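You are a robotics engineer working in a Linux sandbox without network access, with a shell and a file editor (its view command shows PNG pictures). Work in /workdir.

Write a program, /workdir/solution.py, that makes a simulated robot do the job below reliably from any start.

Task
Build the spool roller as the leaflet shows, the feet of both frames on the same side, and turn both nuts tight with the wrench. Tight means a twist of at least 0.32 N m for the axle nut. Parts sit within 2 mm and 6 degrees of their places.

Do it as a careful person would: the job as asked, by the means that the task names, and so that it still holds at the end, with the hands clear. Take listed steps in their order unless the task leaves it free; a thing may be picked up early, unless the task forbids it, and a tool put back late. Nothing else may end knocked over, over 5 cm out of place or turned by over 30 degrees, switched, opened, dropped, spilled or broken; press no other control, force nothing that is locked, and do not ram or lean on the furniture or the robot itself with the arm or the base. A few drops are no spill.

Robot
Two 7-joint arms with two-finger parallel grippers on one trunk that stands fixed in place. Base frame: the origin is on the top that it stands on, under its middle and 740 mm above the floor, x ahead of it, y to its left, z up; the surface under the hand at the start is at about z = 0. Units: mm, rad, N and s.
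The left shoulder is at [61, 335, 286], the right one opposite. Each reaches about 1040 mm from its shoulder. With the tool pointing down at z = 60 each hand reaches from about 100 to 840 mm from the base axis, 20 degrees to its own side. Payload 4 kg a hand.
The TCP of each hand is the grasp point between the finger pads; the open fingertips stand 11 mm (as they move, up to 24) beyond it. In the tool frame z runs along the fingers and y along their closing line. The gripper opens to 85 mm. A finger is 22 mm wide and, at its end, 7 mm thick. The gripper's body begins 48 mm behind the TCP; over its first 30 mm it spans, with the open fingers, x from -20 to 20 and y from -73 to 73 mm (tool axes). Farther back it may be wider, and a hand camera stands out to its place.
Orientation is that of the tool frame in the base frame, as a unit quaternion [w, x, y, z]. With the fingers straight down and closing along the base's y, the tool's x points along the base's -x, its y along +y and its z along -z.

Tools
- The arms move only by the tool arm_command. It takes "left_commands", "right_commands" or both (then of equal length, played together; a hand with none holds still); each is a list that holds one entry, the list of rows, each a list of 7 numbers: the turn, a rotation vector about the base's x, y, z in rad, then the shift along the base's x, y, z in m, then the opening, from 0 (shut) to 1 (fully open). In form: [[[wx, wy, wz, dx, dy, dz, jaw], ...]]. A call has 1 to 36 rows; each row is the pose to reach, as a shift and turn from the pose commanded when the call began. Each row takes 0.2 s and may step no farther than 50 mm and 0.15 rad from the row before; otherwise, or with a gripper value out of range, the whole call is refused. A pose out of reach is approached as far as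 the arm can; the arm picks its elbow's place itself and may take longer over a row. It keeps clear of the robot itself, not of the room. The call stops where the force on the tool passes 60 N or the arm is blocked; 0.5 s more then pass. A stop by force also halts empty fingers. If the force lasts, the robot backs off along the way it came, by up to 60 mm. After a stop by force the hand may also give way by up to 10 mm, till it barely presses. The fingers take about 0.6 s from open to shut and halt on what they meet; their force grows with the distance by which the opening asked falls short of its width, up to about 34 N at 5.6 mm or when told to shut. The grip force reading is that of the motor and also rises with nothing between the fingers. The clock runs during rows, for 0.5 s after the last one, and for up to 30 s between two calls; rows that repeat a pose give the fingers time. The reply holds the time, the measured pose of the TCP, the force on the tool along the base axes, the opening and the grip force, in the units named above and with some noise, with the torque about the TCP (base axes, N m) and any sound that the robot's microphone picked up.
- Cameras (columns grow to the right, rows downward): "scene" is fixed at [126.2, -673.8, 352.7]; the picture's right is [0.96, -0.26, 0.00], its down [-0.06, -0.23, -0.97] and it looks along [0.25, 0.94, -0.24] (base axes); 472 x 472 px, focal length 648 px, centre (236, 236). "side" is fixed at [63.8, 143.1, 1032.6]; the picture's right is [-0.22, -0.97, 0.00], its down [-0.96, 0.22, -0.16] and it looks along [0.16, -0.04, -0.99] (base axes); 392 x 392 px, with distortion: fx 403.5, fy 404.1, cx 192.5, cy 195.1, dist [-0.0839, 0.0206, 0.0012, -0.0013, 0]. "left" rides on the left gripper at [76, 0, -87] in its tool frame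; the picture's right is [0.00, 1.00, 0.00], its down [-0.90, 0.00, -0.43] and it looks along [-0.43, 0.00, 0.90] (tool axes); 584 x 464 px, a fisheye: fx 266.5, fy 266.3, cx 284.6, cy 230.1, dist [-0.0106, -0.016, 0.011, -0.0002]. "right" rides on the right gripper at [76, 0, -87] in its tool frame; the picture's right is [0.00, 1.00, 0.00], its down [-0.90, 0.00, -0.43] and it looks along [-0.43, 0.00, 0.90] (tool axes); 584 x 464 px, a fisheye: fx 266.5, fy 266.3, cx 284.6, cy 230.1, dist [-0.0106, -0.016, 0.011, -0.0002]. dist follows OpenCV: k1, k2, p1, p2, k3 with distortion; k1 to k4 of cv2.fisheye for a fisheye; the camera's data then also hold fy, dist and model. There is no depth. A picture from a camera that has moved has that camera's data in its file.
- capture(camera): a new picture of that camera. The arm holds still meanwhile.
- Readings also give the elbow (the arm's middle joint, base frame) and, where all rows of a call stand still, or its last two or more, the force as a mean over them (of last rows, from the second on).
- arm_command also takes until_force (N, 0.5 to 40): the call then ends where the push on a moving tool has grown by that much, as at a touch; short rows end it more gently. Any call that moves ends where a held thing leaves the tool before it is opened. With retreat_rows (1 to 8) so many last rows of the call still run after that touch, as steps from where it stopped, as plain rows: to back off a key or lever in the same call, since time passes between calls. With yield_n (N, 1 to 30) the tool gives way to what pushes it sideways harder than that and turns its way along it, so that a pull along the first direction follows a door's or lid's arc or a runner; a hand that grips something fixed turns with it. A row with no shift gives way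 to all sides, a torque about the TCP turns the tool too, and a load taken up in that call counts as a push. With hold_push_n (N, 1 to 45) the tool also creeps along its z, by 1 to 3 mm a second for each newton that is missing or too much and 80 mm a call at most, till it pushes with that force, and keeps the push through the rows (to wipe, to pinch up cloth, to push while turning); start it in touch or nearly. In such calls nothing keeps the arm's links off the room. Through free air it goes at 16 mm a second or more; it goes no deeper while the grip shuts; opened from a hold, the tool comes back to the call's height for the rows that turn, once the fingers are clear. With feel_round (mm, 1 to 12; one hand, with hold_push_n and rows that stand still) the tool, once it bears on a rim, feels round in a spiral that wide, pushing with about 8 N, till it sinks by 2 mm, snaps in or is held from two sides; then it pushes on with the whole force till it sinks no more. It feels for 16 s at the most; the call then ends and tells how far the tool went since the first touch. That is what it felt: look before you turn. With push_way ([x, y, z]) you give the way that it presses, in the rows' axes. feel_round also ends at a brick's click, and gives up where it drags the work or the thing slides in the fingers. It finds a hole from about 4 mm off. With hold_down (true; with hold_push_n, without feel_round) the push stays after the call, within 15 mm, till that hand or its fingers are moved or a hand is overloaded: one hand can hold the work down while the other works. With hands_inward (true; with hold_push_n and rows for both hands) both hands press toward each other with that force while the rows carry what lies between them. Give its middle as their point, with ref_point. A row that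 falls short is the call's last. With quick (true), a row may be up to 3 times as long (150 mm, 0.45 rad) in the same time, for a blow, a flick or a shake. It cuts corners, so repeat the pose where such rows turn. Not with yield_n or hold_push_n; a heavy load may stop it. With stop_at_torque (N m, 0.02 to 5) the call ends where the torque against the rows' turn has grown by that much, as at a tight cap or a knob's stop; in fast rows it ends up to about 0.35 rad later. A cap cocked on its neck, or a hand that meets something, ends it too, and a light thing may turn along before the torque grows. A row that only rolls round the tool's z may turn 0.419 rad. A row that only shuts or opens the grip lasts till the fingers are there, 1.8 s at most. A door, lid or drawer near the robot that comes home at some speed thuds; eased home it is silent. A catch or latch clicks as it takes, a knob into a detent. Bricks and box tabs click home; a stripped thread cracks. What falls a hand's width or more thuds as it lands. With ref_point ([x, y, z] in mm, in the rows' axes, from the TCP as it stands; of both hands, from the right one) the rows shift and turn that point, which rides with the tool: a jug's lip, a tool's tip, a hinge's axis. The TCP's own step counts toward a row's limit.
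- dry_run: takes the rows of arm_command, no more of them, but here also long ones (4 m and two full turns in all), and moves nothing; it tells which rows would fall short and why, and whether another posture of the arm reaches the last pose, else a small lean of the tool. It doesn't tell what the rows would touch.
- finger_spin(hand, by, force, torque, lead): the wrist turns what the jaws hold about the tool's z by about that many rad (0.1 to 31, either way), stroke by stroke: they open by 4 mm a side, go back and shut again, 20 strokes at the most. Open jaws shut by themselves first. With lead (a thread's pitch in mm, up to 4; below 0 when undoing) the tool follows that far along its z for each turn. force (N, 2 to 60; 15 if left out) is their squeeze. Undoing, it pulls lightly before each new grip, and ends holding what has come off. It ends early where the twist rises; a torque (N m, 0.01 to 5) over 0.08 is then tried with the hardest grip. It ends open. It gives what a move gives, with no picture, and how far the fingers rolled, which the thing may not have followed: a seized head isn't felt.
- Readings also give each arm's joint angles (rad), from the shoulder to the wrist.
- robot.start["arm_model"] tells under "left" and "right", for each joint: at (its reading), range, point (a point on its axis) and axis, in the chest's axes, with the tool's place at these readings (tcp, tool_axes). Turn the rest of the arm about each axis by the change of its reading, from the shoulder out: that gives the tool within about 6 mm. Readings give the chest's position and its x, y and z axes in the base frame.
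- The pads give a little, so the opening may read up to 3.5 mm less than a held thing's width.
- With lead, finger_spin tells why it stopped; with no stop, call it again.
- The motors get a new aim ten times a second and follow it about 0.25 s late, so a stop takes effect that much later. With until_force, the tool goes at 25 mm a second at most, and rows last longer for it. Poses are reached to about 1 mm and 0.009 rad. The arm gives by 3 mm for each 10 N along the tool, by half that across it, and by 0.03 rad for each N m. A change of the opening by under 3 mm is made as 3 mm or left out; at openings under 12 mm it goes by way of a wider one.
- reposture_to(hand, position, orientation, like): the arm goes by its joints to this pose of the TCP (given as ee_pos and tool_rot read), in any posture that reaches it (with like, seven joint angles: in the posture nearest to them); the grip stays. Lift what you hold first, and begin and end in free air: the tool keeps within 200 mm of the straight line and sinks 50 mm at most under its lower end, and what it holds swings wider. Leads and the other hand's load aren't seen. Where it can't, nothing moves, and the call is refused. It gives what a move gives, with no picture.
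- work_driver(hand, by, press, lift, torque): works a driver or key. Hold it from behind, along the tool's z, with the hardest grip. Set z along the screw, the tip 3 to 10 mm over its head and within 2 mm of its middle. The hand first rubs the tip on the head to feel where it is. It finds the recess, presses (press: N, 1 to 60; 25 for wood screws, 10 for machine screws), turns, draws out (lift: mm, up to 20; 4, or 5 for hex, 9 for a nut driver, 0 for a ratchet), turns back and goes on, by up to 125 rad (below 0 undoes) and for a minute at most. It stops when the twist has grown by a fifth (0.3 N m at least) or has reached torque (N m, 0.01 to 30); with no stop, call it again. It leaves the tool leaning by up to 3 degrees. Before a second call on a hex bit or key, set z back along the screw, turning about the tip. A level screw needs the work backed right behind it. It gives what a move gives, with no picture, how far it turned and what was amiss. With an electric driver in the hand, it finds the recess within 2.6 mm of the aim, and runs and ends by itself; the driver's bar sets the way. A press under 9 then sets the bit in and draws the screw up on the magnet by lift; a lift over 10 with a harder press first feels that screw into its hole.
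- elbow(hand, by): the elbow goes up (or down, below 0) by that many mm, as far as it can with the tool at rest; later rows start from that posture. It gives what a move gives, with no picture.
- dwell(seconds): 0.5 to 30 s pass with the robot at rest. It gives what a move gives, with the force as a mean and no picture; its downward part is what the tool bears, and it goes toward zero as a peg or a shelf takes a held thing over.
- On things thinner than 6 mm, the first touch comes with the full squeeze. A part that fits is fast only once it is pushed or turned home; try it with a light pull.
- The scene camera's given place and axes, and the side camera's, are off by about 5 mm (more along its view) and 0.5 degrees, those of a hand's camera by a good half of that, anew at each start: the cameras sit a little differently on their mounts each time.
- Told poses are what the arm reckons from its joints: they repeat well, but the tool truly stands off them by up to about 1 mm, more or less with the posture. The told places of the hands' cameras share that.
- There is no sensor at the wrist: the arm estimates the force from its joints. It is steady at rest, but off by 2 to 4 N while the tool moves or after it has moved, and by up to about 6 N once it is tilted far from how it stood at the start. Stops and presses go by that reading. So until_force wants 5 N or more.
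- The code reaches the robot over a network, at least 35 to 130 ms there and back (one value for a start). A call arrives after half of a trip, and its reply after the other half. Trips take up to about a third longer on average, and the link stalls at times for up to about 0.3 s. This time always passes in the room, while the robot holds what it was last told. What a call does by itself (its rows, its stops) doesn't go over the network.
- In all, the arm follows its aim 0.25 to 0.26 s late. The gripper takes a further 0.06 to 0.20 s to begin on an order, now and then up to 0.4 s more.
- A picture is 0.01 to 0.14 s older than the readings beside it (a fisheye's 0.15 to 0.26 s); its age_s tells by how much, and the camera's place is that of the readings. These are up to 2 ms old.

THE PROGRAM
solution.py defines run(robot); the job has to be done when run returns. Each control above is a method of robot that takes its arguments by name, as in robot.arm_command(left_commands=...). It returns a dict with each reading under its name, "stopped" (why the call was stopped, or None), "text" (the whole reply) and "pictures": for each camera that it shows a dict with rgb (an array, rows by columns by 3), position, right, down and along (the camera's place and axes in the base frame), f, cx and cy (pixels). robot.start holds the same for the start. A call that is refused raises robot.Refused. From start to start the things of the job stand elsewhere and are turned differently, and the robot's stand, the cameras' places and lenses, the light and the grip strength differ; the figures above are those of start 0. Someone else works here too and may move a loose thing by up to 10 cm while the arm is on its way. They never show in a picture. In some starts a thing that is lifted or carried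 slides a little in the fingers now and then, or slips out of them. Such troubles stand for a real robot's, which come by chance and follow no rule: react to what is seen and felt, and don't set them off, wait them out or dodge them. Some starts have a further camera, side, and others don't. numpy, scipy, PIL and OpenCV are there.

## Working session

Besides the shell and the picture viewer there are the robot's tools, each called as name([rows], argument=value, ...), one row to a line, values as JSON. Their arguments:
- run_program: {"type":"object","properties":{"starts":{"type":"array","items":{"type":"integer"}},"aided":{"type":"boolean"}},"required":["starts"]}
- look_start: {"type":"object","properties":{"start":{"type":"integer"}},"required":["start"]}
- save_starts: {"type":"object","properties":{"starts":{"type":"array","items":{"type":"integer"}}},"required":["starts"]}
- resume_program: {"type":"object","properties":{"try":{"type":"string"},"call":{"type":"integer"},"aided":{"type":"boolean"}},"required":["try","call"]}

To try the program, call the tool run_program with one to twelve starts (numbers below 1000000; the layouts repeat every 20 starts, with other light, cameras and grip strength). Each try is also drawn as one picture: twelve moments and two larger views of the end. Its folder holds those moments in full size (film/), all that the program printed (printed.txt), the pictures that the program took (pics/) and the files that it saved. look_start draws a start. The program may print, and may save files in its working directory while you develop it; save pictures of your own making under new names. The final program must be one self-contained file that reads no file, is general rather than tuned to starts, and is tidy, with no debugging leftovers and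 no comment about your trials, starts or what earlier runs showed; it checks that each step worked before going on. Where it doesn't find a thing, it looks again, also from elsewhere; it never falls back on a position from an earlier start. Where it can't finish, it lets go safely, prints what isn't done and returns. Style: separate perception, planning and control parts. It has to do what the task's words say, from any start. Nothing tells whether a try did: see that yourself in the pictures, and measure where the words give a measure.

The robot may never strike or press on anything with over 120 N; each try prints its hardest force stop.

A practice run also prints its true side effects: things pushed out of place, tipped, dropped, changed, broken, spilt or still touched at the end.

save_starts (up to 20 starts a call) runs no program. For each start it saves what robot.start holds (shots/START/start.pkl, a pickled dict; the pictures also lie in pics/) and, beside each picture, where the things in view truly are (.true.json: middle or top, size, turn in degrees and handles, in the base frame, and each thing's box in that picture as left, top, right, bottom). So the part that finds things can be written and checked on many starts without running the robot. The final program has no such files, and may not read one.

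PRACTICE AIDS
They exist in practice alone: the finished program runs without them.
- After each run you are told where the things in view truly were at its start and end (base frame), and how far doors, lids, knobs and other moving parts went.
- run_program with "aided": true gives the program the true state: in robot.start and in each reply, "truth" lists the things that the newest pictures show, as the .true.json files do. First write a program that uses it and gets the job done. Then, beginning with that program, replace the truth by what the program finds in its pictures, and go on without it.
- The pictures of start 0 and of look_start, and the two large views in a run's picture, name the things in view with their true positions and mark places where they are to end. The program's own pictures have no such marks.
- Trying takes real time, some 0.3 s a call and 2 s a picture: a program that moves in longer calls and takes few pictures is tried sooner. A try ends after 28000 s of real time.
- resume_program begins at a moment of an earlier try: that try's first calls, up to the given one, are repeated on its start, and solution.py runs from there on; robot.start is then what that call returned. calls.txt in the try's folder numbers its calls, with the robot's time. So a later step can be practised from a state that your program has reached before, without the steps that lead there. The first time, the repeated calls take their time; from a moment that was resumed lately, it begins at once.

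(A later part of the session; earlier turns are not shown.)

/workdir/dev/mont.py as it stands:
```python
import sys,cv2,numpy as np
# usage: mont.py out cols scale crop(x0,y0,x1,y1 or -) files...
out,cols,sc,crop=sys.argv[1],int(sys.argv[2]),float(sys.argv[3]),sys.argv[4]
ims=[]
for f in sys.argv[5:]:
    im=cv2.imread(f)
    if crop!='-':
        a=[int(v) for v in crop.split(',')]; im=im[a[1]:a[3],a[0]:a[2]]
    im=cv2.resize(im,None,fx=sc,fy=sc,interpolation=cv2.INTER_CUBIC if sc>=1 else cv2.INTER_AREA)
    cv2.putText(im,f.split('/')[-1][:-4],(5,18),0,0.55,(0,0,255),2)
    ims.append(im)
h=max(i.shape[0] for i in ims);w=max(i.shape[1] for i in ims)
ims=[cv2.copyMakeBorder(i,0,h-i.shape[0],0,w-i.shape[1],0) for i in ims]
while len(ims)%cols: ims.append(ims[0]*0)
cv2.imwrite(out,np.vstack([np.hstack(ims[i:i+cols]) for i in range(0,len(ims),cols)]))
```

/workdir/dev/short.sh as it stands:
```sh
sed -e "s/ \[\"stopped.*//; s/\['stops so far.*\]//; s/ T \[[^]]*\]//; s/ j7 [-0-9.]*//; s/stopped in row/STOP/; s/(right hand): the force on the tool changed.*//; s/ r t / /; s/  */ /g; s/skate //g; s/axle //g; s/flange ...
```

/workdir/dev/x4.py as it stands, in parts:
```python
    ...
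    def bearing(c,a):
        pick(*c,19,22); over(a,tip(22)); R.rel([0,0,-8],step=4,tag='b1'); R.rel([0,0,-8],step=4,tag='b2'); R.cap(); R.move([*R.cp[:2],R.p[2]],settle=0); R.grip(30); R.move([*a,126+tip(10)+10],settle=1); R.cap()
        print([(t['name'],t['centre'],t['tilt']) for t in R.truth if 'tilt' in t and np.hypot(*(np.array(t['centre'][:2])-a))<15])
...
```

```bash
cd /workdir/runs; sh ../dev/short.sh 007_start17/printed.txt | sed -n 13,103p | grep -v -e '^grip' -e '^over' | sed 's/ w .*//' | awk '{printf "%s%s", $0, (NR%3? " |":"\n")}' | cut -c1-330; echo; echo 37; sh ../dev/short.sh 007_start37/printed.txt | sed -n 13,60p | sed 's/ \(w [0-9.]*\) .*/ \1/' | awk '{printf "%s%s", $0, (NR%3? " |":"\n")}'| cut -c1-330
```

```text
b1 58.1 [305.4 -39.5 148.8] F [ 1.1 -1.6 8.3] |b2 59.2 [306.3 -39.2 144.2] F [-1. -3.3 16.1] |[('spacer', [305.0, -40.0, 26.0], 0), ('bearing', [305.0, -39.0, 125.0], 4)]
tilt 64.4 [300.4 -40.7 161.3] F [ 1. -1.6 -0.1] | press 66.3 [300. -40.6 149.6] F [-2.2 -2.4 18.5] | press 68.3 [299.7 -41.1 119.2] F [-3.1 -2. 18.8]
 press 70.2 [300.1 -41. 89.6] F [-2.4 -2.9 19.2] | press 72.0 [300.5 -40.9 65.6] F [-4.2 -1.3 18.5] | press 72.9 [300.4 -40.9 63.1] F [-4.1 -1.6 20.7]
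 press 73.9 [300.3 -40.9 62.9] F [-4.4 -2.4 28.5] |[('spacer', [305.0, -40.0, 26.0], 0), ('bearing', [306.0, -40.0, 33.0], 0)] |b1 90.7 [305.2 60. 148.5] F [ 0. -2.1 8.9]
b2 91.8 [306.1 60.7 146.6] F [-1.1 -4.2 19.4] |[('spacer', [305.0, 60.0, 26.0], 0), ('bearing', [305.0, 60.0, 126.0], 0)] |tilt 97.5 [300.1 58.5 161.3] F [ 1.5 -0.7 0.4]
 press 99.4 [300.8 59.9 154.5] F [-1.9 -4.5 26.7] | press 101.4 [300.2 59.4 125.5] F [-3.4 -6.2 28.8] | press 103.3 [300.2 58.8 94.8] F [-2. -5.3 29.8]
 press 105.1 [299.9 59. 65.8] F [-1.2 -4. 30.9] | press 107.0 [300.2 59.2 63. ] F [-2.9 -4. 31.8] | press 110.8 [300.3 59.2 62.8] F [-4.2 -5. 39.2]
[('spacer', [305.0, 61.0, 26.0], 0), ('bearing', [306.0, 60.0, 33.0], 0)] |in 128.4 [304.7 -40.2 111. ] F [ 0.1 -1.3 1.9] |seat 130.0 [304.6 -39.5 99.2] F [-0.2 -0.7 7.3]
[('spacer', [305.0, -40.0, 26.0], 0), ('bearing', [305.0, -40.0, 33.0], 0), ('roller', [305.0, -40.0, 65.0], 0)] |in 144.6 [304.8 60.3 111.4] F [-0.6 -0.1 1.8] |seat 146.1 [304.8 60.3 99.1] F [-0.2 -1.7 6. ]
[('roller', [305.0, 60.0, 65.0], 0), ('spacer', [305.0, 61.0, 26.0], 0), ('bearing', [305.0, 60.0, 33.0], 0)] |b1 160.1 [305.2 -39.4 148.3] F [-0.7 -1.5 8. ] |b2 161.3 [305.1 -39.5 143.9] F [-2.2 -3. 15.6]
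[('bearing', [305.0, -40.0, 124.0], 7), ('spacer', [305.0, -40.0, 26.0], 0), ('bearing', [305.0, -40.0, 33.0], 0), ('roller', [305.0, -40.0, 65.0], 0)] | press 167.5 [305.2 -39.7 150.8] F [-3. -3.9 20.4] | press 169.3 [305. -39.6 126.9] F [-2. -3.2 20.7]
 press 170.2 [305. -39.5 124.3] F [-2.2 -3.6 21.8] | press 171.2 [305.1 -39.6 124.1] F [-3. -3.7 28.1] | press 172.1 [305.2 -39.5 124.1] F [-4. -4.5 35. ]
[('bearing', [306.0, -40.0, 96.0], 0), ('spacer', [305.0, -40.0, 26.0], 0), ('bearing', [306.0, -40.0, 33.0], 0), ('roller', [306.0, -40.0, 65.0], 0)] |b1 189.9 [305. 60.9 147.9] F [-1.7 -1.1 6.8] |b2 191.1 [305.7 61.5 147.6] F [-3.7 -4.5 20.8]
[('bearing', [305.0, 61.0, 125.0], 1), ('roller', [306.0, 60.0, 65.0], 0), ('spacer', [305.0, 61.0, 26.0], 0), ('bearing', [306.0, 60.0, 33.0], 0)] | press 198.3 [306.2 61.5 149.9] F [-0.3 -2.2 12.4] | press 200.3 [306.2 60.9 135.3] F [ 0.9 -1.7 3. ]
 press 201.5 [306.3 61.5 135.1] F [ 1.1 -3.8 18.5] | press 203.2 [305.6 60. 127.4] F [ 0.1 -1.9 1.2] | press 204.1 [305.7 60.5 127.3] F [ 0.8 -2.6 6.6]
 press 205.1 [305.9 60.9 127.6] F [ 0.4 -3.3 11.6] | press 206.0 [305.9 60.8 127.6] F [-0.3 -4. 16.7] | press 206.9 [305.6 59.6 123.7] F [ 0.9 -4.2 15.2]
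 press 207.9 [305.7 59.7 123.6] F [-0.2 -5.8 21.2] | press 208.8 [305.6 59.7 123.6] F [ 0.1 -7.6 27. ] |[('bearing', [305.0, 60.0, 122.0], 4), ('roller', [306.0, 60.0, 65.0], 0), ('spacer', [305.0, 60.0, 26.0], 0), ('bearing', [306.0, 60.0, 33.0], 0)]
ins 228.1 [304.8 -40.3 144.5] F [0.9 0.1 2.3] |[('spacer', [305.0, -40.0, 104.0], 0), ('bearing', [305.0, -40.0, 96.0], 0), ('spacer', [305.0, -40.0, 26.0], 0), ('bearing', [305.0, -40.0, 33.0], 0), ('roller', [306.0, -40.0, 65.0], 0)] |ins 244.0 [305.3 60.3 152.1] F [ 1.6 -0.9 1.3]
feel 261.1 [307. 60.6 150.8] F [-1.3 -0.8 8.1] |[('spacer', [305.0, 60.0, 114.0], 0), ('bearing', [305.0, 60.0, 107.0], 0), ('roller', [306.0, 60.0, 65.0], 0), ('spacer', [305.0, 60.0, 26.0], 0), ('bearing', [306.0, 60.0, 33.0], 0)] |ins 278.1 [300.7 10.3 143. ] F [ 1.2 -0.3 2. ]
feel 295.3 [300.7 10.3 138.2] F [-3.9 -5.9 10.9] |slide 296.4 [301.4 10.7 138.2] F [-1.7 -2.7 3.5] |[('side frame', [296.0, 10.0, 117.0], 6), ('frame', [296.0, 10.0, 70.0], 0), ('roller kit board', [305.0, 10.0, 13.0], 0)]
ins 311.1 [305.5 -39.6 149.3] F [ 1.2 -0.6 1.8] |spin 374.9 [305.1 -40.1 147.1] F [ 0.6 -0.8 2.3] |[{'name': 'nut', 'centre': [304.0, -40.0, 124.0], 'size': [13.0, 15.0, 6.0], 'yaw': 100.0, 'tilt': 0, 'foot_top_z': [121.0, 128.0]}]
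spin 434.1 [304.3 -39.9 144.3] F [0.3 0.1 1.4] |[{'name': 'nut', 'centre': [304.0, -40.0, 122.0], 'size': [13.0, 15.0, 6.0], 'yaw': 90.0, 'tilt': 0, 'foot_top_z': [119.0, 125.0]}] |spin 493.7 [303.9 -40.5 142.8] F [-0.7 0.2 0.6]
[{'name': 'nut', 'centre': [305.0, -40.0, 120.0], 'size': [13.0, 15.0, 6.0], 'yaw': -74.0, 'tilt': 0, 'foot_top_z': [117.0, 123.0]}] |[('spacer', [305.0, -40.0, 104.0], 5), ('bearing', [305.0, -40.0, 96.0], 0), ('spacer', [304.0, -40.0, 26.0], 0), ('bearing', [305.0, -40.0, 33.0], 0), ('roller', [305.0, -40.0, 65.0], 0), ('nut',

37
grip 49.8 [289.4 128.2 43.1] F [ 0.2 0. -0.4] w 22.1 |over 56.8 [305.2 -39.7 154.2] F [-0.2 0.3 -1.2] w 22.1 |b1 57.9 [305.4 -39.6 148.6] F [-2.6 -2.3 5. ] w 22.1
b2 59.1 [305.9 -39.5 143.7] F [-3.2 -3.8 11.2] w 22.1 |[('spacer', [305.0, -39.0, 26.0], 0), ('bearing', [306.0, -40.0, 123.0], 1)] |tilt 64.5 [300.4 -41.3 161.3] F [ 1.1 -2.8 -1.4] w 10.8
 press 66.5 [300.7 -41.4 148.4] F [-2.1 -2.2 12.5] w 10.8 | press 68.5 [300.1 -41.6 118. ] F [ 1.3 -3.7 14. ] w 10.8 | press 70.5 [300.9 -41.6 88.7] F [-3.6 -2.9 12.1] w 11.3
 press 72.7 [300.6 -41.6 65.1] F [-0.3 -3.2 13. ] w 11.3 | press 73.7 [300.8 -41.4 62.9] F [-0.5 -3.7 16.3] w 11.3 | press 74.7 [300.7 -41.4 62.7] F [ 0.5 -4.5 24.2] w 10.8
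[('spacer', [305.0, -39.0, 26.0], 0), ('bearing', [306.0, -40.0, 33.0], 0)] |grip 85.3 [289.7 178.4 43. ] F [ 0.5 -1.3 0.2] w 22.1 |over 92.1 [304.6 60.5 154.2] F [ 0.1 -2.1 -1.3] w 22.1
b1 93.3 [304.6 60.9 148.7] F [-0.4 -2. 3.6] w 22.1 |b2 94.4 [304.9 61.3 148.6] F [-2.1 -5.2 19.2] w 22.1 |[('spacer', [306.0, 60.0, 26.0], 0), ('bearing', [305.0, 61.0, 128.0], 1)]
tilt 100.5 [300. 58.9 162. ] F [ 0. -2.7 -0.2] w 22.1 | press 102.5 [302.1 59.7 149.2] F [ 4.1 -2.4 8.8] w 22.1 | press 104.5 [299.3 58.3 114. ] F [ 1.5 -1.2 -0.9] w 22.1
 press 106.4 [300.8 58.3 83.9] F [-0.2 -1.3 -0.8] w 22.1 | press 108.0 [301. 59.2 66. ] F [ 0.8 -2.1 0.2] w 22.1 | press 109.0 [300.2 58.5 63. ] F [ 1.4 -2.9 0.3] w 22.1
 press 110.0 [300.5 59.1 60.3] F [ 2. -2.7 0.1] w 22.1 | press 110.9 [300.9 59.4 57.7] F [ 2.9 -1.7 0.5] w 22.1 | press 111.9 [302.2 59.1 55.9] F [ 4.9 -0.6 2.3] w 22.1
 press 112.9 [300.5 58.9 52.1] F [ 6.2 -0.1 1.9] w 22.1 | press 115.1 [300.7 58.7 49.3] F [5.7 0. 0.9] w 22.1 | press 117.0 [300.9 59.2 48. ] F [ 5.8 -0.3 4.1] w 22.1
 press 118.8 [300.8 59.2 47.9] F [ 4.6 -0.8 12.1] w 22.1 |[('spacer', [299.0, 59.0, 26.0], 0)] |grip 129.6 [368.5 -76.7 82.8] F [-1.1 -1.2 -0.3] w 35.2
over 134.9 [305.8 -39.7 198.2] F [0. 0.4 0.1] w 35.2 |in 136.9 [305.8 -39.4 111.2] F [-0.1 -1.2 -1.3] w 35.2 |seat 138.3 [305.7 -39.6 104.8] F [-0.4 -1.3 -0.9] w 35.2
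[('spacer', [302.0, -41.0, 26.0], 1), ('bearing', [302.0, -41.0, 34.0], 2), ('roller', [302.0, -38.0, 71.0], 1)] |grip 145.2 [402.2 108.2 83.3] F [-0.6 0.2 -0.7] w 34.7 |over 151.3 [305.2 60.9 199.4] F [ 0.8 -1.3 -0.9] w 34.7
in 153.2 [305.2 60.8 112.1] F [1.2 0.5 0.5] w 34.7 |seat 154.8 [305.3 60.8 98.4] F [ 0.8 -0.5 0.4] w 34.7 |[('roller', [300.0, 60.0, 56.0], 0), ('spacer', [300.0, 60.0, 26.0], 0)]
grip 162.7 [290.2 228.1 43.4] F [ 2.8 -1.5 -0.4] w 22.1 |over 168.7 [305. -40.1 154.2] F [-1.8 -0.7 -1.4] w 22.1 |b1 169.8 [305.4 -39.7 150.2] F [-2.3 -3.1 9.7] w 22.1
b2 171.0 [304.9 -39.2 145.2] F [-2.5 -3.6 16.1] w 22.1 |[('spacer', [301.0, -40.0, 26.0], 0), ('bearing', [301.0, -40.0, 34.0], 1), ('roller', [302.0, -41.0, 65.0], 1)] | press 177.9 [305. -40.3 142.2] F [-0.5 0.6 0.3] w 10.8
```

```bash
cd /workdir/runs; sh ../dev/short.sh 007_start17/printed.txt | awk '$2>185 && $2<209' ; echo 14;  sh ../dev/short.sh 007_start14/printed.txt | grep -v -e '^grip' -e '^over' | sed -n 9,62p | sed "s/ \(w [0-9.]*\) .*/ \1/; s/\.0//g; s/'//g" | awk '{printf "%s%s", $0, (NR%3? " |":"\n")}'| cut -c1-330; echo 34;  sh ../dev/short.sh 007_start34/printed.txt | grep -v -e '^grip' -e '^over' | sed -n 9,32p | sed "s/ \(w [0-9.]*\) .*/ \1/; s/\.0//g; s/'//g" | awk '{printf "%s%s", $0, (NR%3? " |":"\n")}'| cut -c1-330
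```

```text
over 188.8 [305. 60.9 153.8] F [-1. -0.7 2.9] w 22.0 32.4 
b1 189.9 [305. 60.9 147.9] F [-1.7 -1.1 6.8] w 22.0 32.1 
b2 191.1 [305.7 61.5 147.6] F [-3.7 -4.5 20.8] w 22.0 31.9 
 press 198.3 [306.2 61.5 149.9] F [-0.3 -2.2 12.4] w 12.1 0.0 
 press 200.3 [306.2 60.9 135.3] F [ 0.9 -1.7 3. ] w 26.5 19.1 STOP 5 (right hand): the held thing left the tool; the commanded pose is now the measured one ['stopped in row 5 (right hand): the held thing left the tool; the commanded pose is now the measured on
 press 201.5 [306.3 61.5 135.1] F [ 1.1 -3.8 18.5] w 26.5 19.7 
 press 203.2 [305.6 60. 127.4] F [ 0.1 -1.9 1.2] w 32.0 15.6 STOP 3 (right hand): the held thing left the tool; the commanded pose is now the measured one ['stopped in row 3 (right hand): the held thing left the tool; the commanded pose is now the measured one
 press 204.1 [305.7 60.5 127.3] F [ 0.8 -2.6 6.6] w 32.0 15.9 
 press 205.1 [305.9 60.9 127.6] F [ 0.4 -3.3 11.6] w 32.0 16.1 
 press 206.0 [305.9 60.8 127.6] F [-0.3 -4. 16.7] w 32.0 15.5 
 press 206.9 [305.6 59.6 123.7] F [ 0.9 -4.2 15.2] w 33.7 14.2 
 press 207.9 [305.7 59.7 123.6] F [-0.2 -5.8 21.2] w 33.7 13.5 
 press 208.8 [305.6 59.7 123.6] F [ 0.1 -7.6 27. ] w 33.7 14.0 
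14
b1 56.2 [ 304.9 -140.2 149. ] F [-3.2 -1. 9.5] w 22.1 |b2 57.4 [ 305.7 -140.1 144.1] F [-3.4 -2.4 16.9] w 22.1 |[(spacer, [305, -140, 26], 0), (bearing, [306, -140, 126], 21)]
tilt 62.9 [ 300.9 -140.2 159.4] F [ 0. -0.9 0.9] w 10.9 | press 66.5 [ 301.8 -140. 154.5] F [-3.8 -5.5 21.7] w 11.2 | press 67.9 [ 302. -136.1 153.9] F [-4. 2.6 23.3] w 9.1
 press 68.8 [ 302. -136. 153.2] F [-5.9 -4.1 38.3] w 8.1 | press 69.8 [ 301.4 -135.1 153. ] F [-6.2 -5.2 50. ] w 8.1 |[(spacer, [306, -138, 26], 0), (bearing, [306, -139, 124], 7)]
b1 86.1 [305.2 -39.6 149. ] F [-1.2 0.8 7.8] w 22.1 |b2 87.2 [304.9 -39.2 145.3] F [-1.5 -0.6 17.8] w 22.1 |[(spacer, [305, -40, 26], 0), (bearing, [305, -39, 125], 1)]
tilt 92.5 [300.2 -41.2 162.1] F [-0.8 -0.6 0.3] w 10.9 | press 94.5 [300.7 -40.6 152.2] F [-2.3 -2.8 20.4] w 10.9 | press 96.4 [300.1 -41. 122.1] F [-3.3 -2.1 19.8] w 10.9
 press 98.4 [300.5 -41.1 92.1] F [-3.2 -1.3 21.1] w 11.2 | press 100.1 [300.9 -40.8 65.9] F [-2.4 -1.6 20.8] w 11.2 | press 101 [300.7 -40.8 62.7] F [-0.4 -0.8 22.6] w 11.2
 press 102 [300.6 -40.9 62.6] F [-1.4 -0.8 28.4] w 11.2 | press 102.9 [300.5 -40.9 62.4] F [-2. -2.3 35.5] w 11.2 |[(spacer, [305, -39, 26], 0), (bearing, [305, -39, 33], 0)]
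in 122 [ 306.5 -137.2 123. ] F [ 0.2 -0.1 29.2] w 32.5 |seat 123.6 [ 306.5 -137.5 110.1] F [-1.4 -3.3 32.3] w 32.8 |[(roller, [307, -138, 104], 3), (spacer, [306, -139, 26], 0), (bearing, [305, -139, 73], 3)]
in 140.7 [304.8 -39.6 111.8] F [-0.1 2.1 1.9] w 35.6 |seat 142.2 [304.8 -39.2 100. ] F [ 0.4 -1. 5.1] w 35.6 |[(spacer, [305, -39, 26], 0), (bearing, [305, -39, 33], 0), (roller, [305, -39, 65], 0)]
b1 157 [ 304.9 -139.1 156.2] F [-4. -2.4 29.6] w 22.1 |b2 158.1 [ 305. -139.1 149.1] F [-2.4 -3.9 31.3] w 22.1 |[(bearing, [305, -139, 128], 5), (roller, [306, -138, 91], 2), (spacer, [306, -139, 26], 0), (bearing, [305, -139, 60], 2)]
 press 165.4 [ 305.2 -137.8 149.3] F [ 0.3 -1.8 18.2] w 23.9 | press 167 [ 305.4 -135.5 135.6] F [-1.3 0.3 -2. ] w 14.3 | press 168.2 [ 305.8 -135.9 135.2] F [-5. 3.1 20.9] w 14.3
 press 169.3 [ 305.7 -136.4 134.3] F [-4. 5.6 39. ] w 14.8 | press 170.4 [ 305.1 -137.5 126.5] F [-2. 6.3 39.9] w 14.8 | press 171.4 [ 305.5 -138.9 124. ] F [-3. 9.1 42.6] w 14.8
 press 172.3 [ 305.4 -139.1 123.6] F [-1.2 8.9 48.4] w 14.8 |[(roller, [305, -138, 65], 2), (spacer, [306, -140, 26], 1), (bearing, [306, -140, 33], 2)] |b1 189.8 [305.6 -38.8 148.2] F [-1.2 -2.3 8.6] w 22.1
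b2 191 [305.5 -38.9 144.9] F [-0.6 -2.7 17.9] w 22.1 |[(spacer, [305, -40, 26], 0), (bearing, [305, -40, 128], 2), (bearing, [306, -40, 33], 0), (roller, [305, -40, 65], 0)] | press 197.7 [305.1 -38.6 152.9] F [-3.7 -2.5 24.7] w 11.7
 press 199.1 [306.4 -34. 155.1] F [-2.2 0.2 3.1] w 8.1 | press 201.1 [306.7 -31.1 154.1] F [ 0.2 -0.8 5.1] w 8.1 | press 202.9 [306.8 -30.8 150.1] F [-1.8 -1.1 54.2] w 10.9
[(spacer, [305, -40, 26], 0), (bearing, [305, -39, 122], 3), (bearing, [306, -39, 33], 0), (roller, [306, -40, 65], 0)] |ins 217.6 [ 305.3 -139.8 144.2] F [0.1 0.8 3.2] w 12.7 |[(roller, [305, -139, 65], 2), (spacer, [305, -140, 97], 7), (spacer, [305, -140, 26], 1), (bearing, [305, -140, 33], 2)]
ins 234.1 [304.9 -39.8 149.7] F [-1.6 -0.3 1.7] w 0 |feel 251.3 [307. -36.8 150.7] F [-2.7 -3. 8.7] w 0 |[(spacer, [305, -40, 26], 0), (bearing, [305, -40, 122], 2), (bearing, [305, -40, 33], 0), (roller, [305, -40, 65], 0)]
ins 267.4 [299.9 -90.1 149.7] F [-0.9 -0.6 0.7] w 17.9 |feel 284.5 [300. -91. 142.7] F [-1.3 -2.2 7.4] w 17.9 |slide 285.6 [300. -91.4 141.9] F [-1. -0.4 1.2] w 17.9
34
b1 56.8 [ 305.1 -139.6 148.8] F [ 0.5 -0.9 7.2] w 22 |b2 57.9 [ 305.9 -139.5 145.5] F [-0.8 -1.7 18.4] w 22 |[(spacer, [305, -140, 26], 0), (bearing, [305, -140, 125], 0)]
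tilt 63.6 [ 301.3 -141. 159.9] F [-0.2 0.6 -1.4] w 10.8 | press 67.2 [ 301.1 -140.2 154.8] F [-2. -5.4 20.2] w 11.6 | press 68.6 [ 302.6 -140.3 153.7] F [-4.5 -7.7 31.3] w 12
 press 69.5 [ 302.1 -140.1 153.4] F [ -4.9 -12. 42.5] w 12 | press 70.5 [ 301.5 -139.9 152.9] F [ -7.1 -14.9 54.1] w 12 |[(spacer, [305, -140, 26], 0), (bearing, [305, -140, 123], 6)]
b1 87.8 [305.3 -39.1 148.1] F [ 0.7 -1.2 6.6] w 22 |b2 89 [305.5 -38.7 145.8] F [-0.9 -2.1 18.1] w 22 |[(spacer, [305, -40, 26], 0), (bearing, [306, -39, 128], 4)]
tilt 94.8 [300.7 -40.5 162. ] F [ 1. 1.1 -0.8] w 22 | press 96.7 [301.1 -40.5 153.4] F [-0.2 -0.1 18.8] w 22 | press 98.6 [299.8 -42.7 114.6] F [ 1. 0.8 -1.3] w 10.8
 press 100.5 [299.8 -41.8 84.1] F [ 0.2 0.7 -0.2] w 10.8 | press 102.1 [301.1 -40.8 65.7] F [0.8 1.3 0. ] w 10.8 | press 103 [300.7 -41.7 62.7] F [ 0.5 1.1 -0.7] w 10.8
 press 104 [300. -40.6 60. ] F [ 0.8 -0.1 -1. ] w 10.8 | press 104.9 [300.6 -41.5 57. ] F [ 0.3 0.6 -0.7] w 10.8 | press 105.8 [301.2 -41. 53.7] F [ 0.6 0.1 -0.2] w 10.8
 press 106.8 [300.5 -41.5 51.2] F [ 0.9 1.4 -0.6] w 10.8 | press 107.7 [300.8 -41.2 47.7] F [ 1.1 0.7 -0.5] w 10.8 | press 108.7 [300.8 -40.8 45. ] F [ 0.9 -0.5 -1.4] w 10.8
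```

```bash
cd /workdir/runs/007_start17/pics; ls *_right.png | tr '\n' ' ' | sed 's/_right.png//g'; python3 /workdir/dev/mont.py /tmp/a.png 4 1.6 140,100,440,400 $(ls *_right.png | sed -n '8,11p;13,15p;24,25p;32,34p')
```

```text
000 003 006 008 011 026 040 053 057 060 070 076 088 093 095 107 112 127 141 152 156 169 180 185 202 216 231 240 247 255 258 261 264 267 270 278 280 283 286 
```

View /tmp/a.png

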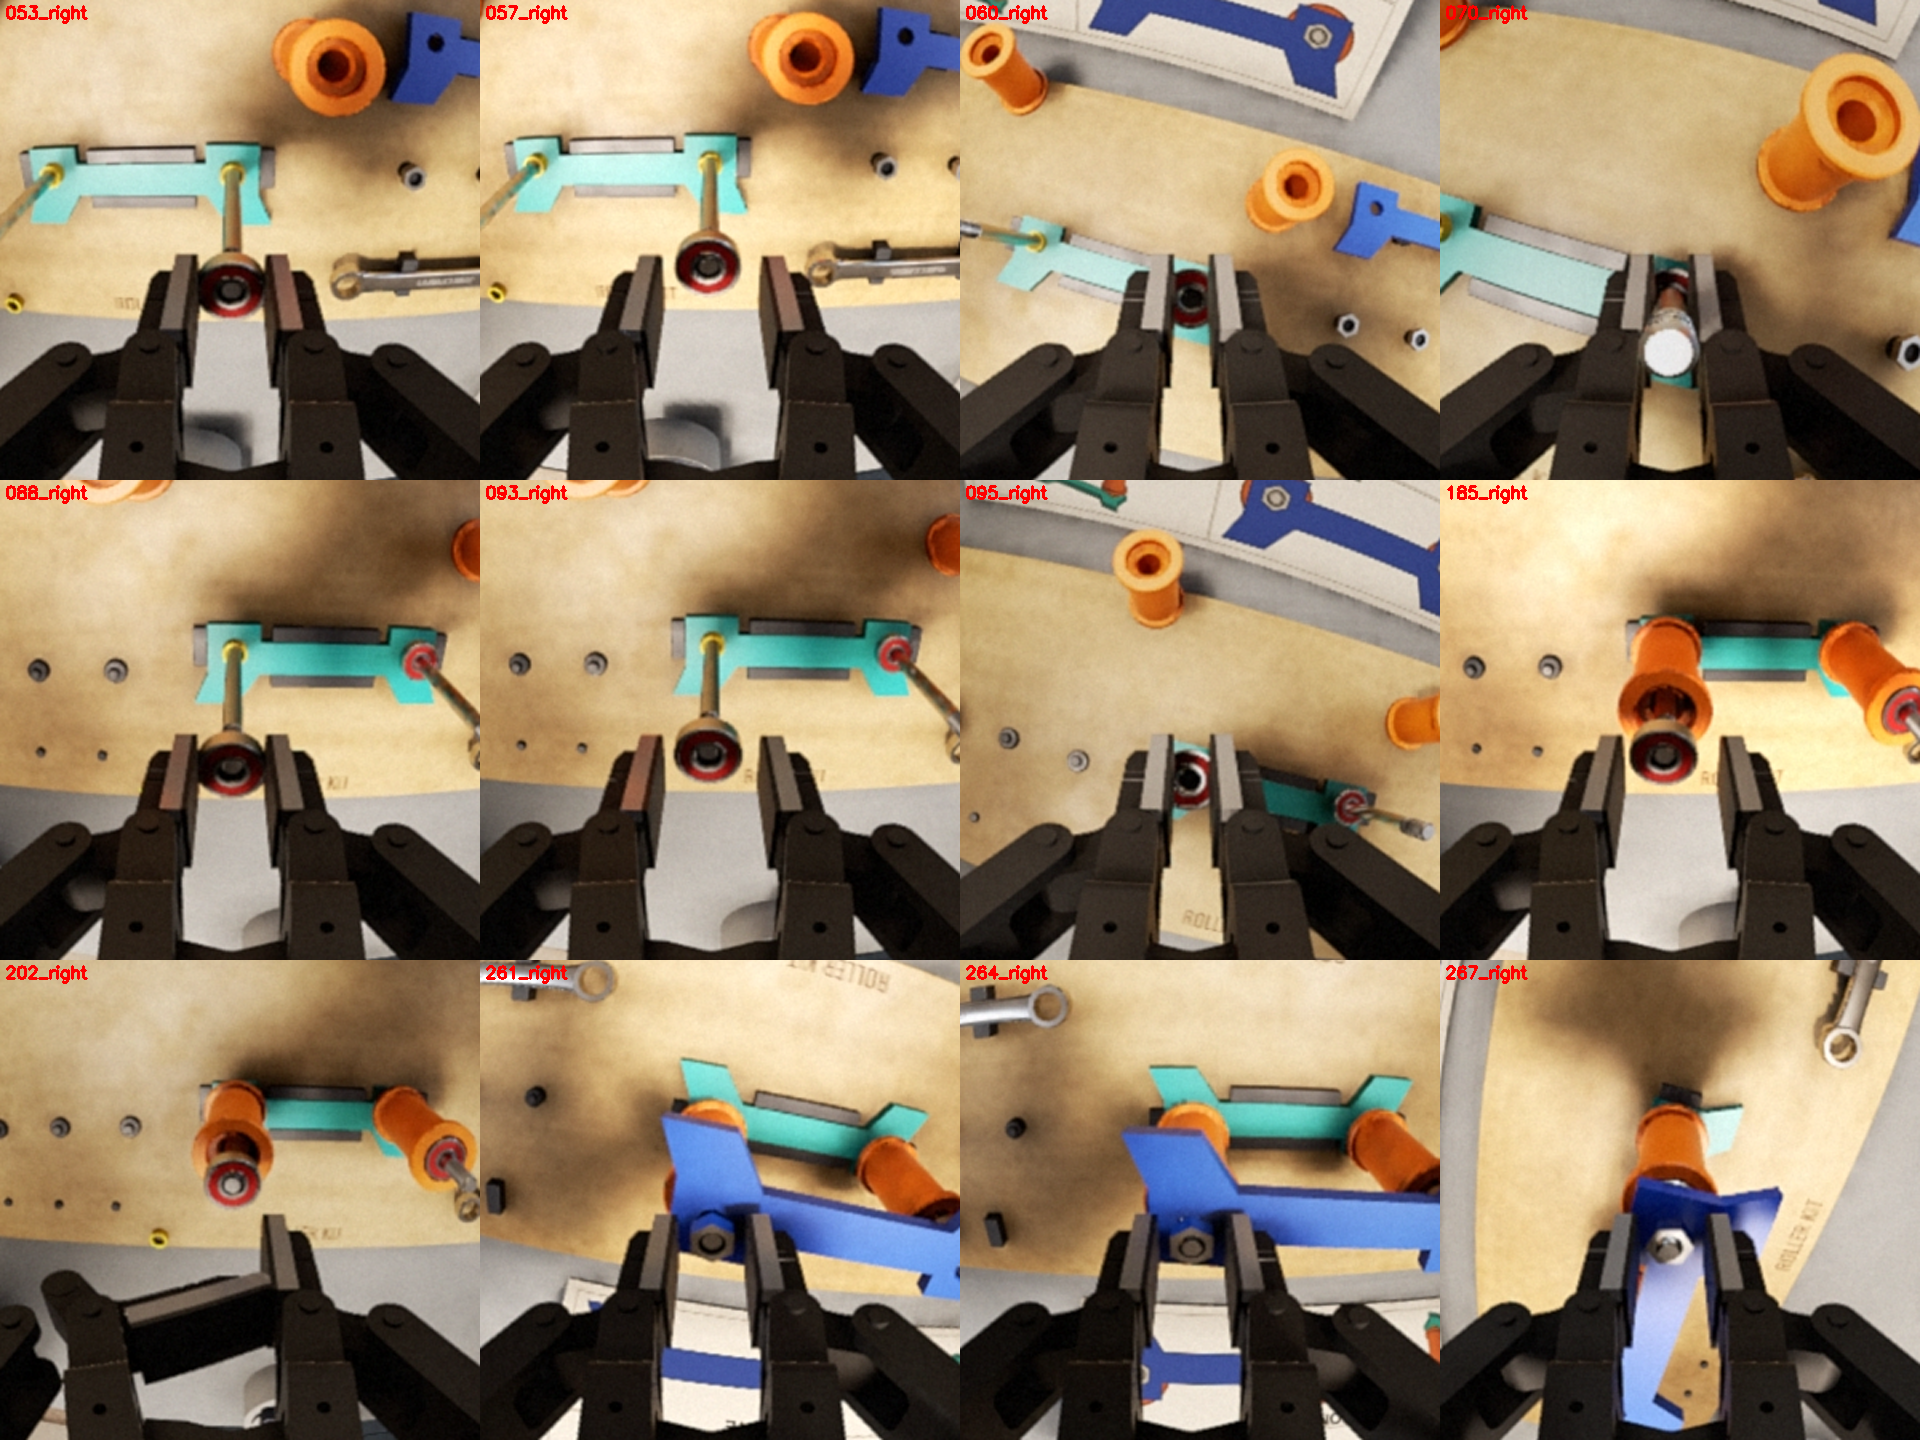

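```bash
cd /workdir
python3 - <<'E'
import json,numpy as np
np.set_printoptions(suppress=True,precision=2)
for s in (17,34):
  for l in list(open(f'/workdir/runs/007_start{s}/caps.jsonl'))[:11]:
    d=json.loads(l); R=np.array(d['R']); print(np.array(d['p']),R[:,0],R.T@(np.array(d['cam'])-d['p']),np.array(d['j']))
E
python3 - <<'E'
import cv2,numpy as np
ims=[cv2.resize(cv2.imread(f'/workdir/shots/{s}/pics/000_{c}.png')[:260],None,fx=0.66,fy=0.66,interpolation=cv2.INTER_AREA) for s in range(20) for c in ['right']]+[cv2.resize(cv2.imread(f'/workdir/shots/{s}/pics/000_left.png')[:260],None,fx=0.66,fy=0.66,interpolation=cv2.INTER_AREA) for s in range(2,17)]
cv2.imwrite('/tmp/a.png',np.vstack([np.hstack(ims[i*5:i*5+5]) for i in range(7)]))
E
```

```text
[304.9  10.2 175. ] [-1.  0.  0.] [ 76.    -0.95 -86.4 ] [ 0.72  0.43 -0.32  1.79  0.16  0.94  2.04]
[305.3  10.3 174.5] [ 0.  1. -0.] [ 75.54   0.66 -86.62] [ 0.98  0.41  0.06  1.8  -0.03  0.94  0.65]
[304.7  10.3 174.9] [1. 0. 0.] [ 77.1    0.65 -86.7 ] [ 1.28  0.42  0.46  1.82 -0.23  0.95 -0.71]
[305.1  10.4 175.1] [ 0.31 -0.95 -0.  ] [ 77.15  -0.26 -86.63] [ 1.49  0.48  0.79  1.82 -0.41  1.   -1.8 ]
[305.2 -39.6 190.3] [1. 0. 0.] [ 76.7    0.73 -86.2 ] [ 1.3   0.33  0.57  1.92 -0.22  0.95 -0.63]
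[304.8  59.7 190.7] [1. 0. 0.] [ 77.     0.53 -86.3 ] [ 1.35  0.5   0.52  1.66 -0.27  1.06 -0.75]
[306.3 -39.2 144.2] [1. 0. 0.] [ 76.6    0.65 -86.5 ] [ 1.27  0.41  0.55  1.99 -0.29  0.82 -0.56]
[304.2 -40.4 154.4] [1. 0. 0.] [ 76.8    0.73 -86.4 ] [ 1.28  0.39  0.55  1.98 -0.27  0.84 -0.58]
[300.4 -40.7 161.3] [0.8  0.21 0.56] [ 76.18   1.13 -86.32] [ 2.15  0.41  1.15  2.41  0.43  0.17 -1.27]
[300.4 -40.8  63.1] [0.8  0.21 0.56] [ 76.49   1.07 -86.19] [ 1.9   0.76  0.9   2.51  0.31 -0.27 -1.32]
[300.5 -42.3 189.9] [0.8  0.21 0.56] [ 76.48   0.86 -86.21] [ 2.31  0.33  1.29  2.37  0.41  0.29 -1.2 ]
[304.7 -90.5 175. ] [-1.  0. -0.] [ 75.63   0.1  -86.65] [ 0.16  0.36 -0.78  2.02  0.33  0.89  2.02]
[304.7 -89.7 174.9] [0. 1. 0.] [ 76.3   0.7 -86.6] [ 0.44  0.29 -0.41  2.02  0.15  0.86  0.64]
[305.  -89.7 175.1] [ 1.   -0.   -0.01] [ 76.78  -0.03 -86.46] [ 0.69  0.26 -0.09  2.03  0.03  0.85 -0.8 ]
[305.  -90.1 174.9] [ 0.31 -0.95 -0.  ] [ 76.66  -0.38 -86.55] [ 0.89  0.26  0.15  2.04 -0.06  0.85 -1.97]
[ 305.2 -139.7  190.7] [ 1. -0.  0.] [ 77.1    0.15 -86.5 ] [ 0.72  0.16  0.08  2.1  -0.02  0.88 -0.64]
[304.5 -40.1 190.6] [ 1. -0.  0.] [ 77.3   -0.05 -86.3 ] [ 0.85  0.31 -0.02  1.9   0.01  0.93 -0.87]
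[ 305.9 -139.5  145.5] [ 1. -0.  0.] [ 76.77   0.17 -86.95] [ 0.7   0.25  0.05  2.18 -0.02  0.71 -0.63]
[ 304.5 -140.6  153.1] [ 1. -0.  0.] [ 77.07  -0.13 -86.35] [ 0.7   0.23  0.05  2.17 -0.02  0.73 -0.64]
[ 301.3 -141.   159.9] [0.87 0.18 0.47] [ 76.93   0.2  -85.98] [ 0.53  0.09 -0.48  2.53  1.17  0.41 -1.87]
[ 300.6 -139.9  152.4] [0.87 0.19 0.45] [ 76.97   0.34 -86.14] [-0.08  0.63 -1.57  2.51  1.37  1.11 -2.23]
[ 302.5 -137.7  189.3] [0.87 0.19 0.45] [ 76.71   0.06 -86.27] [-0.28  0.59 -1.77  2.43  1.23  1.13 -2.03]
```

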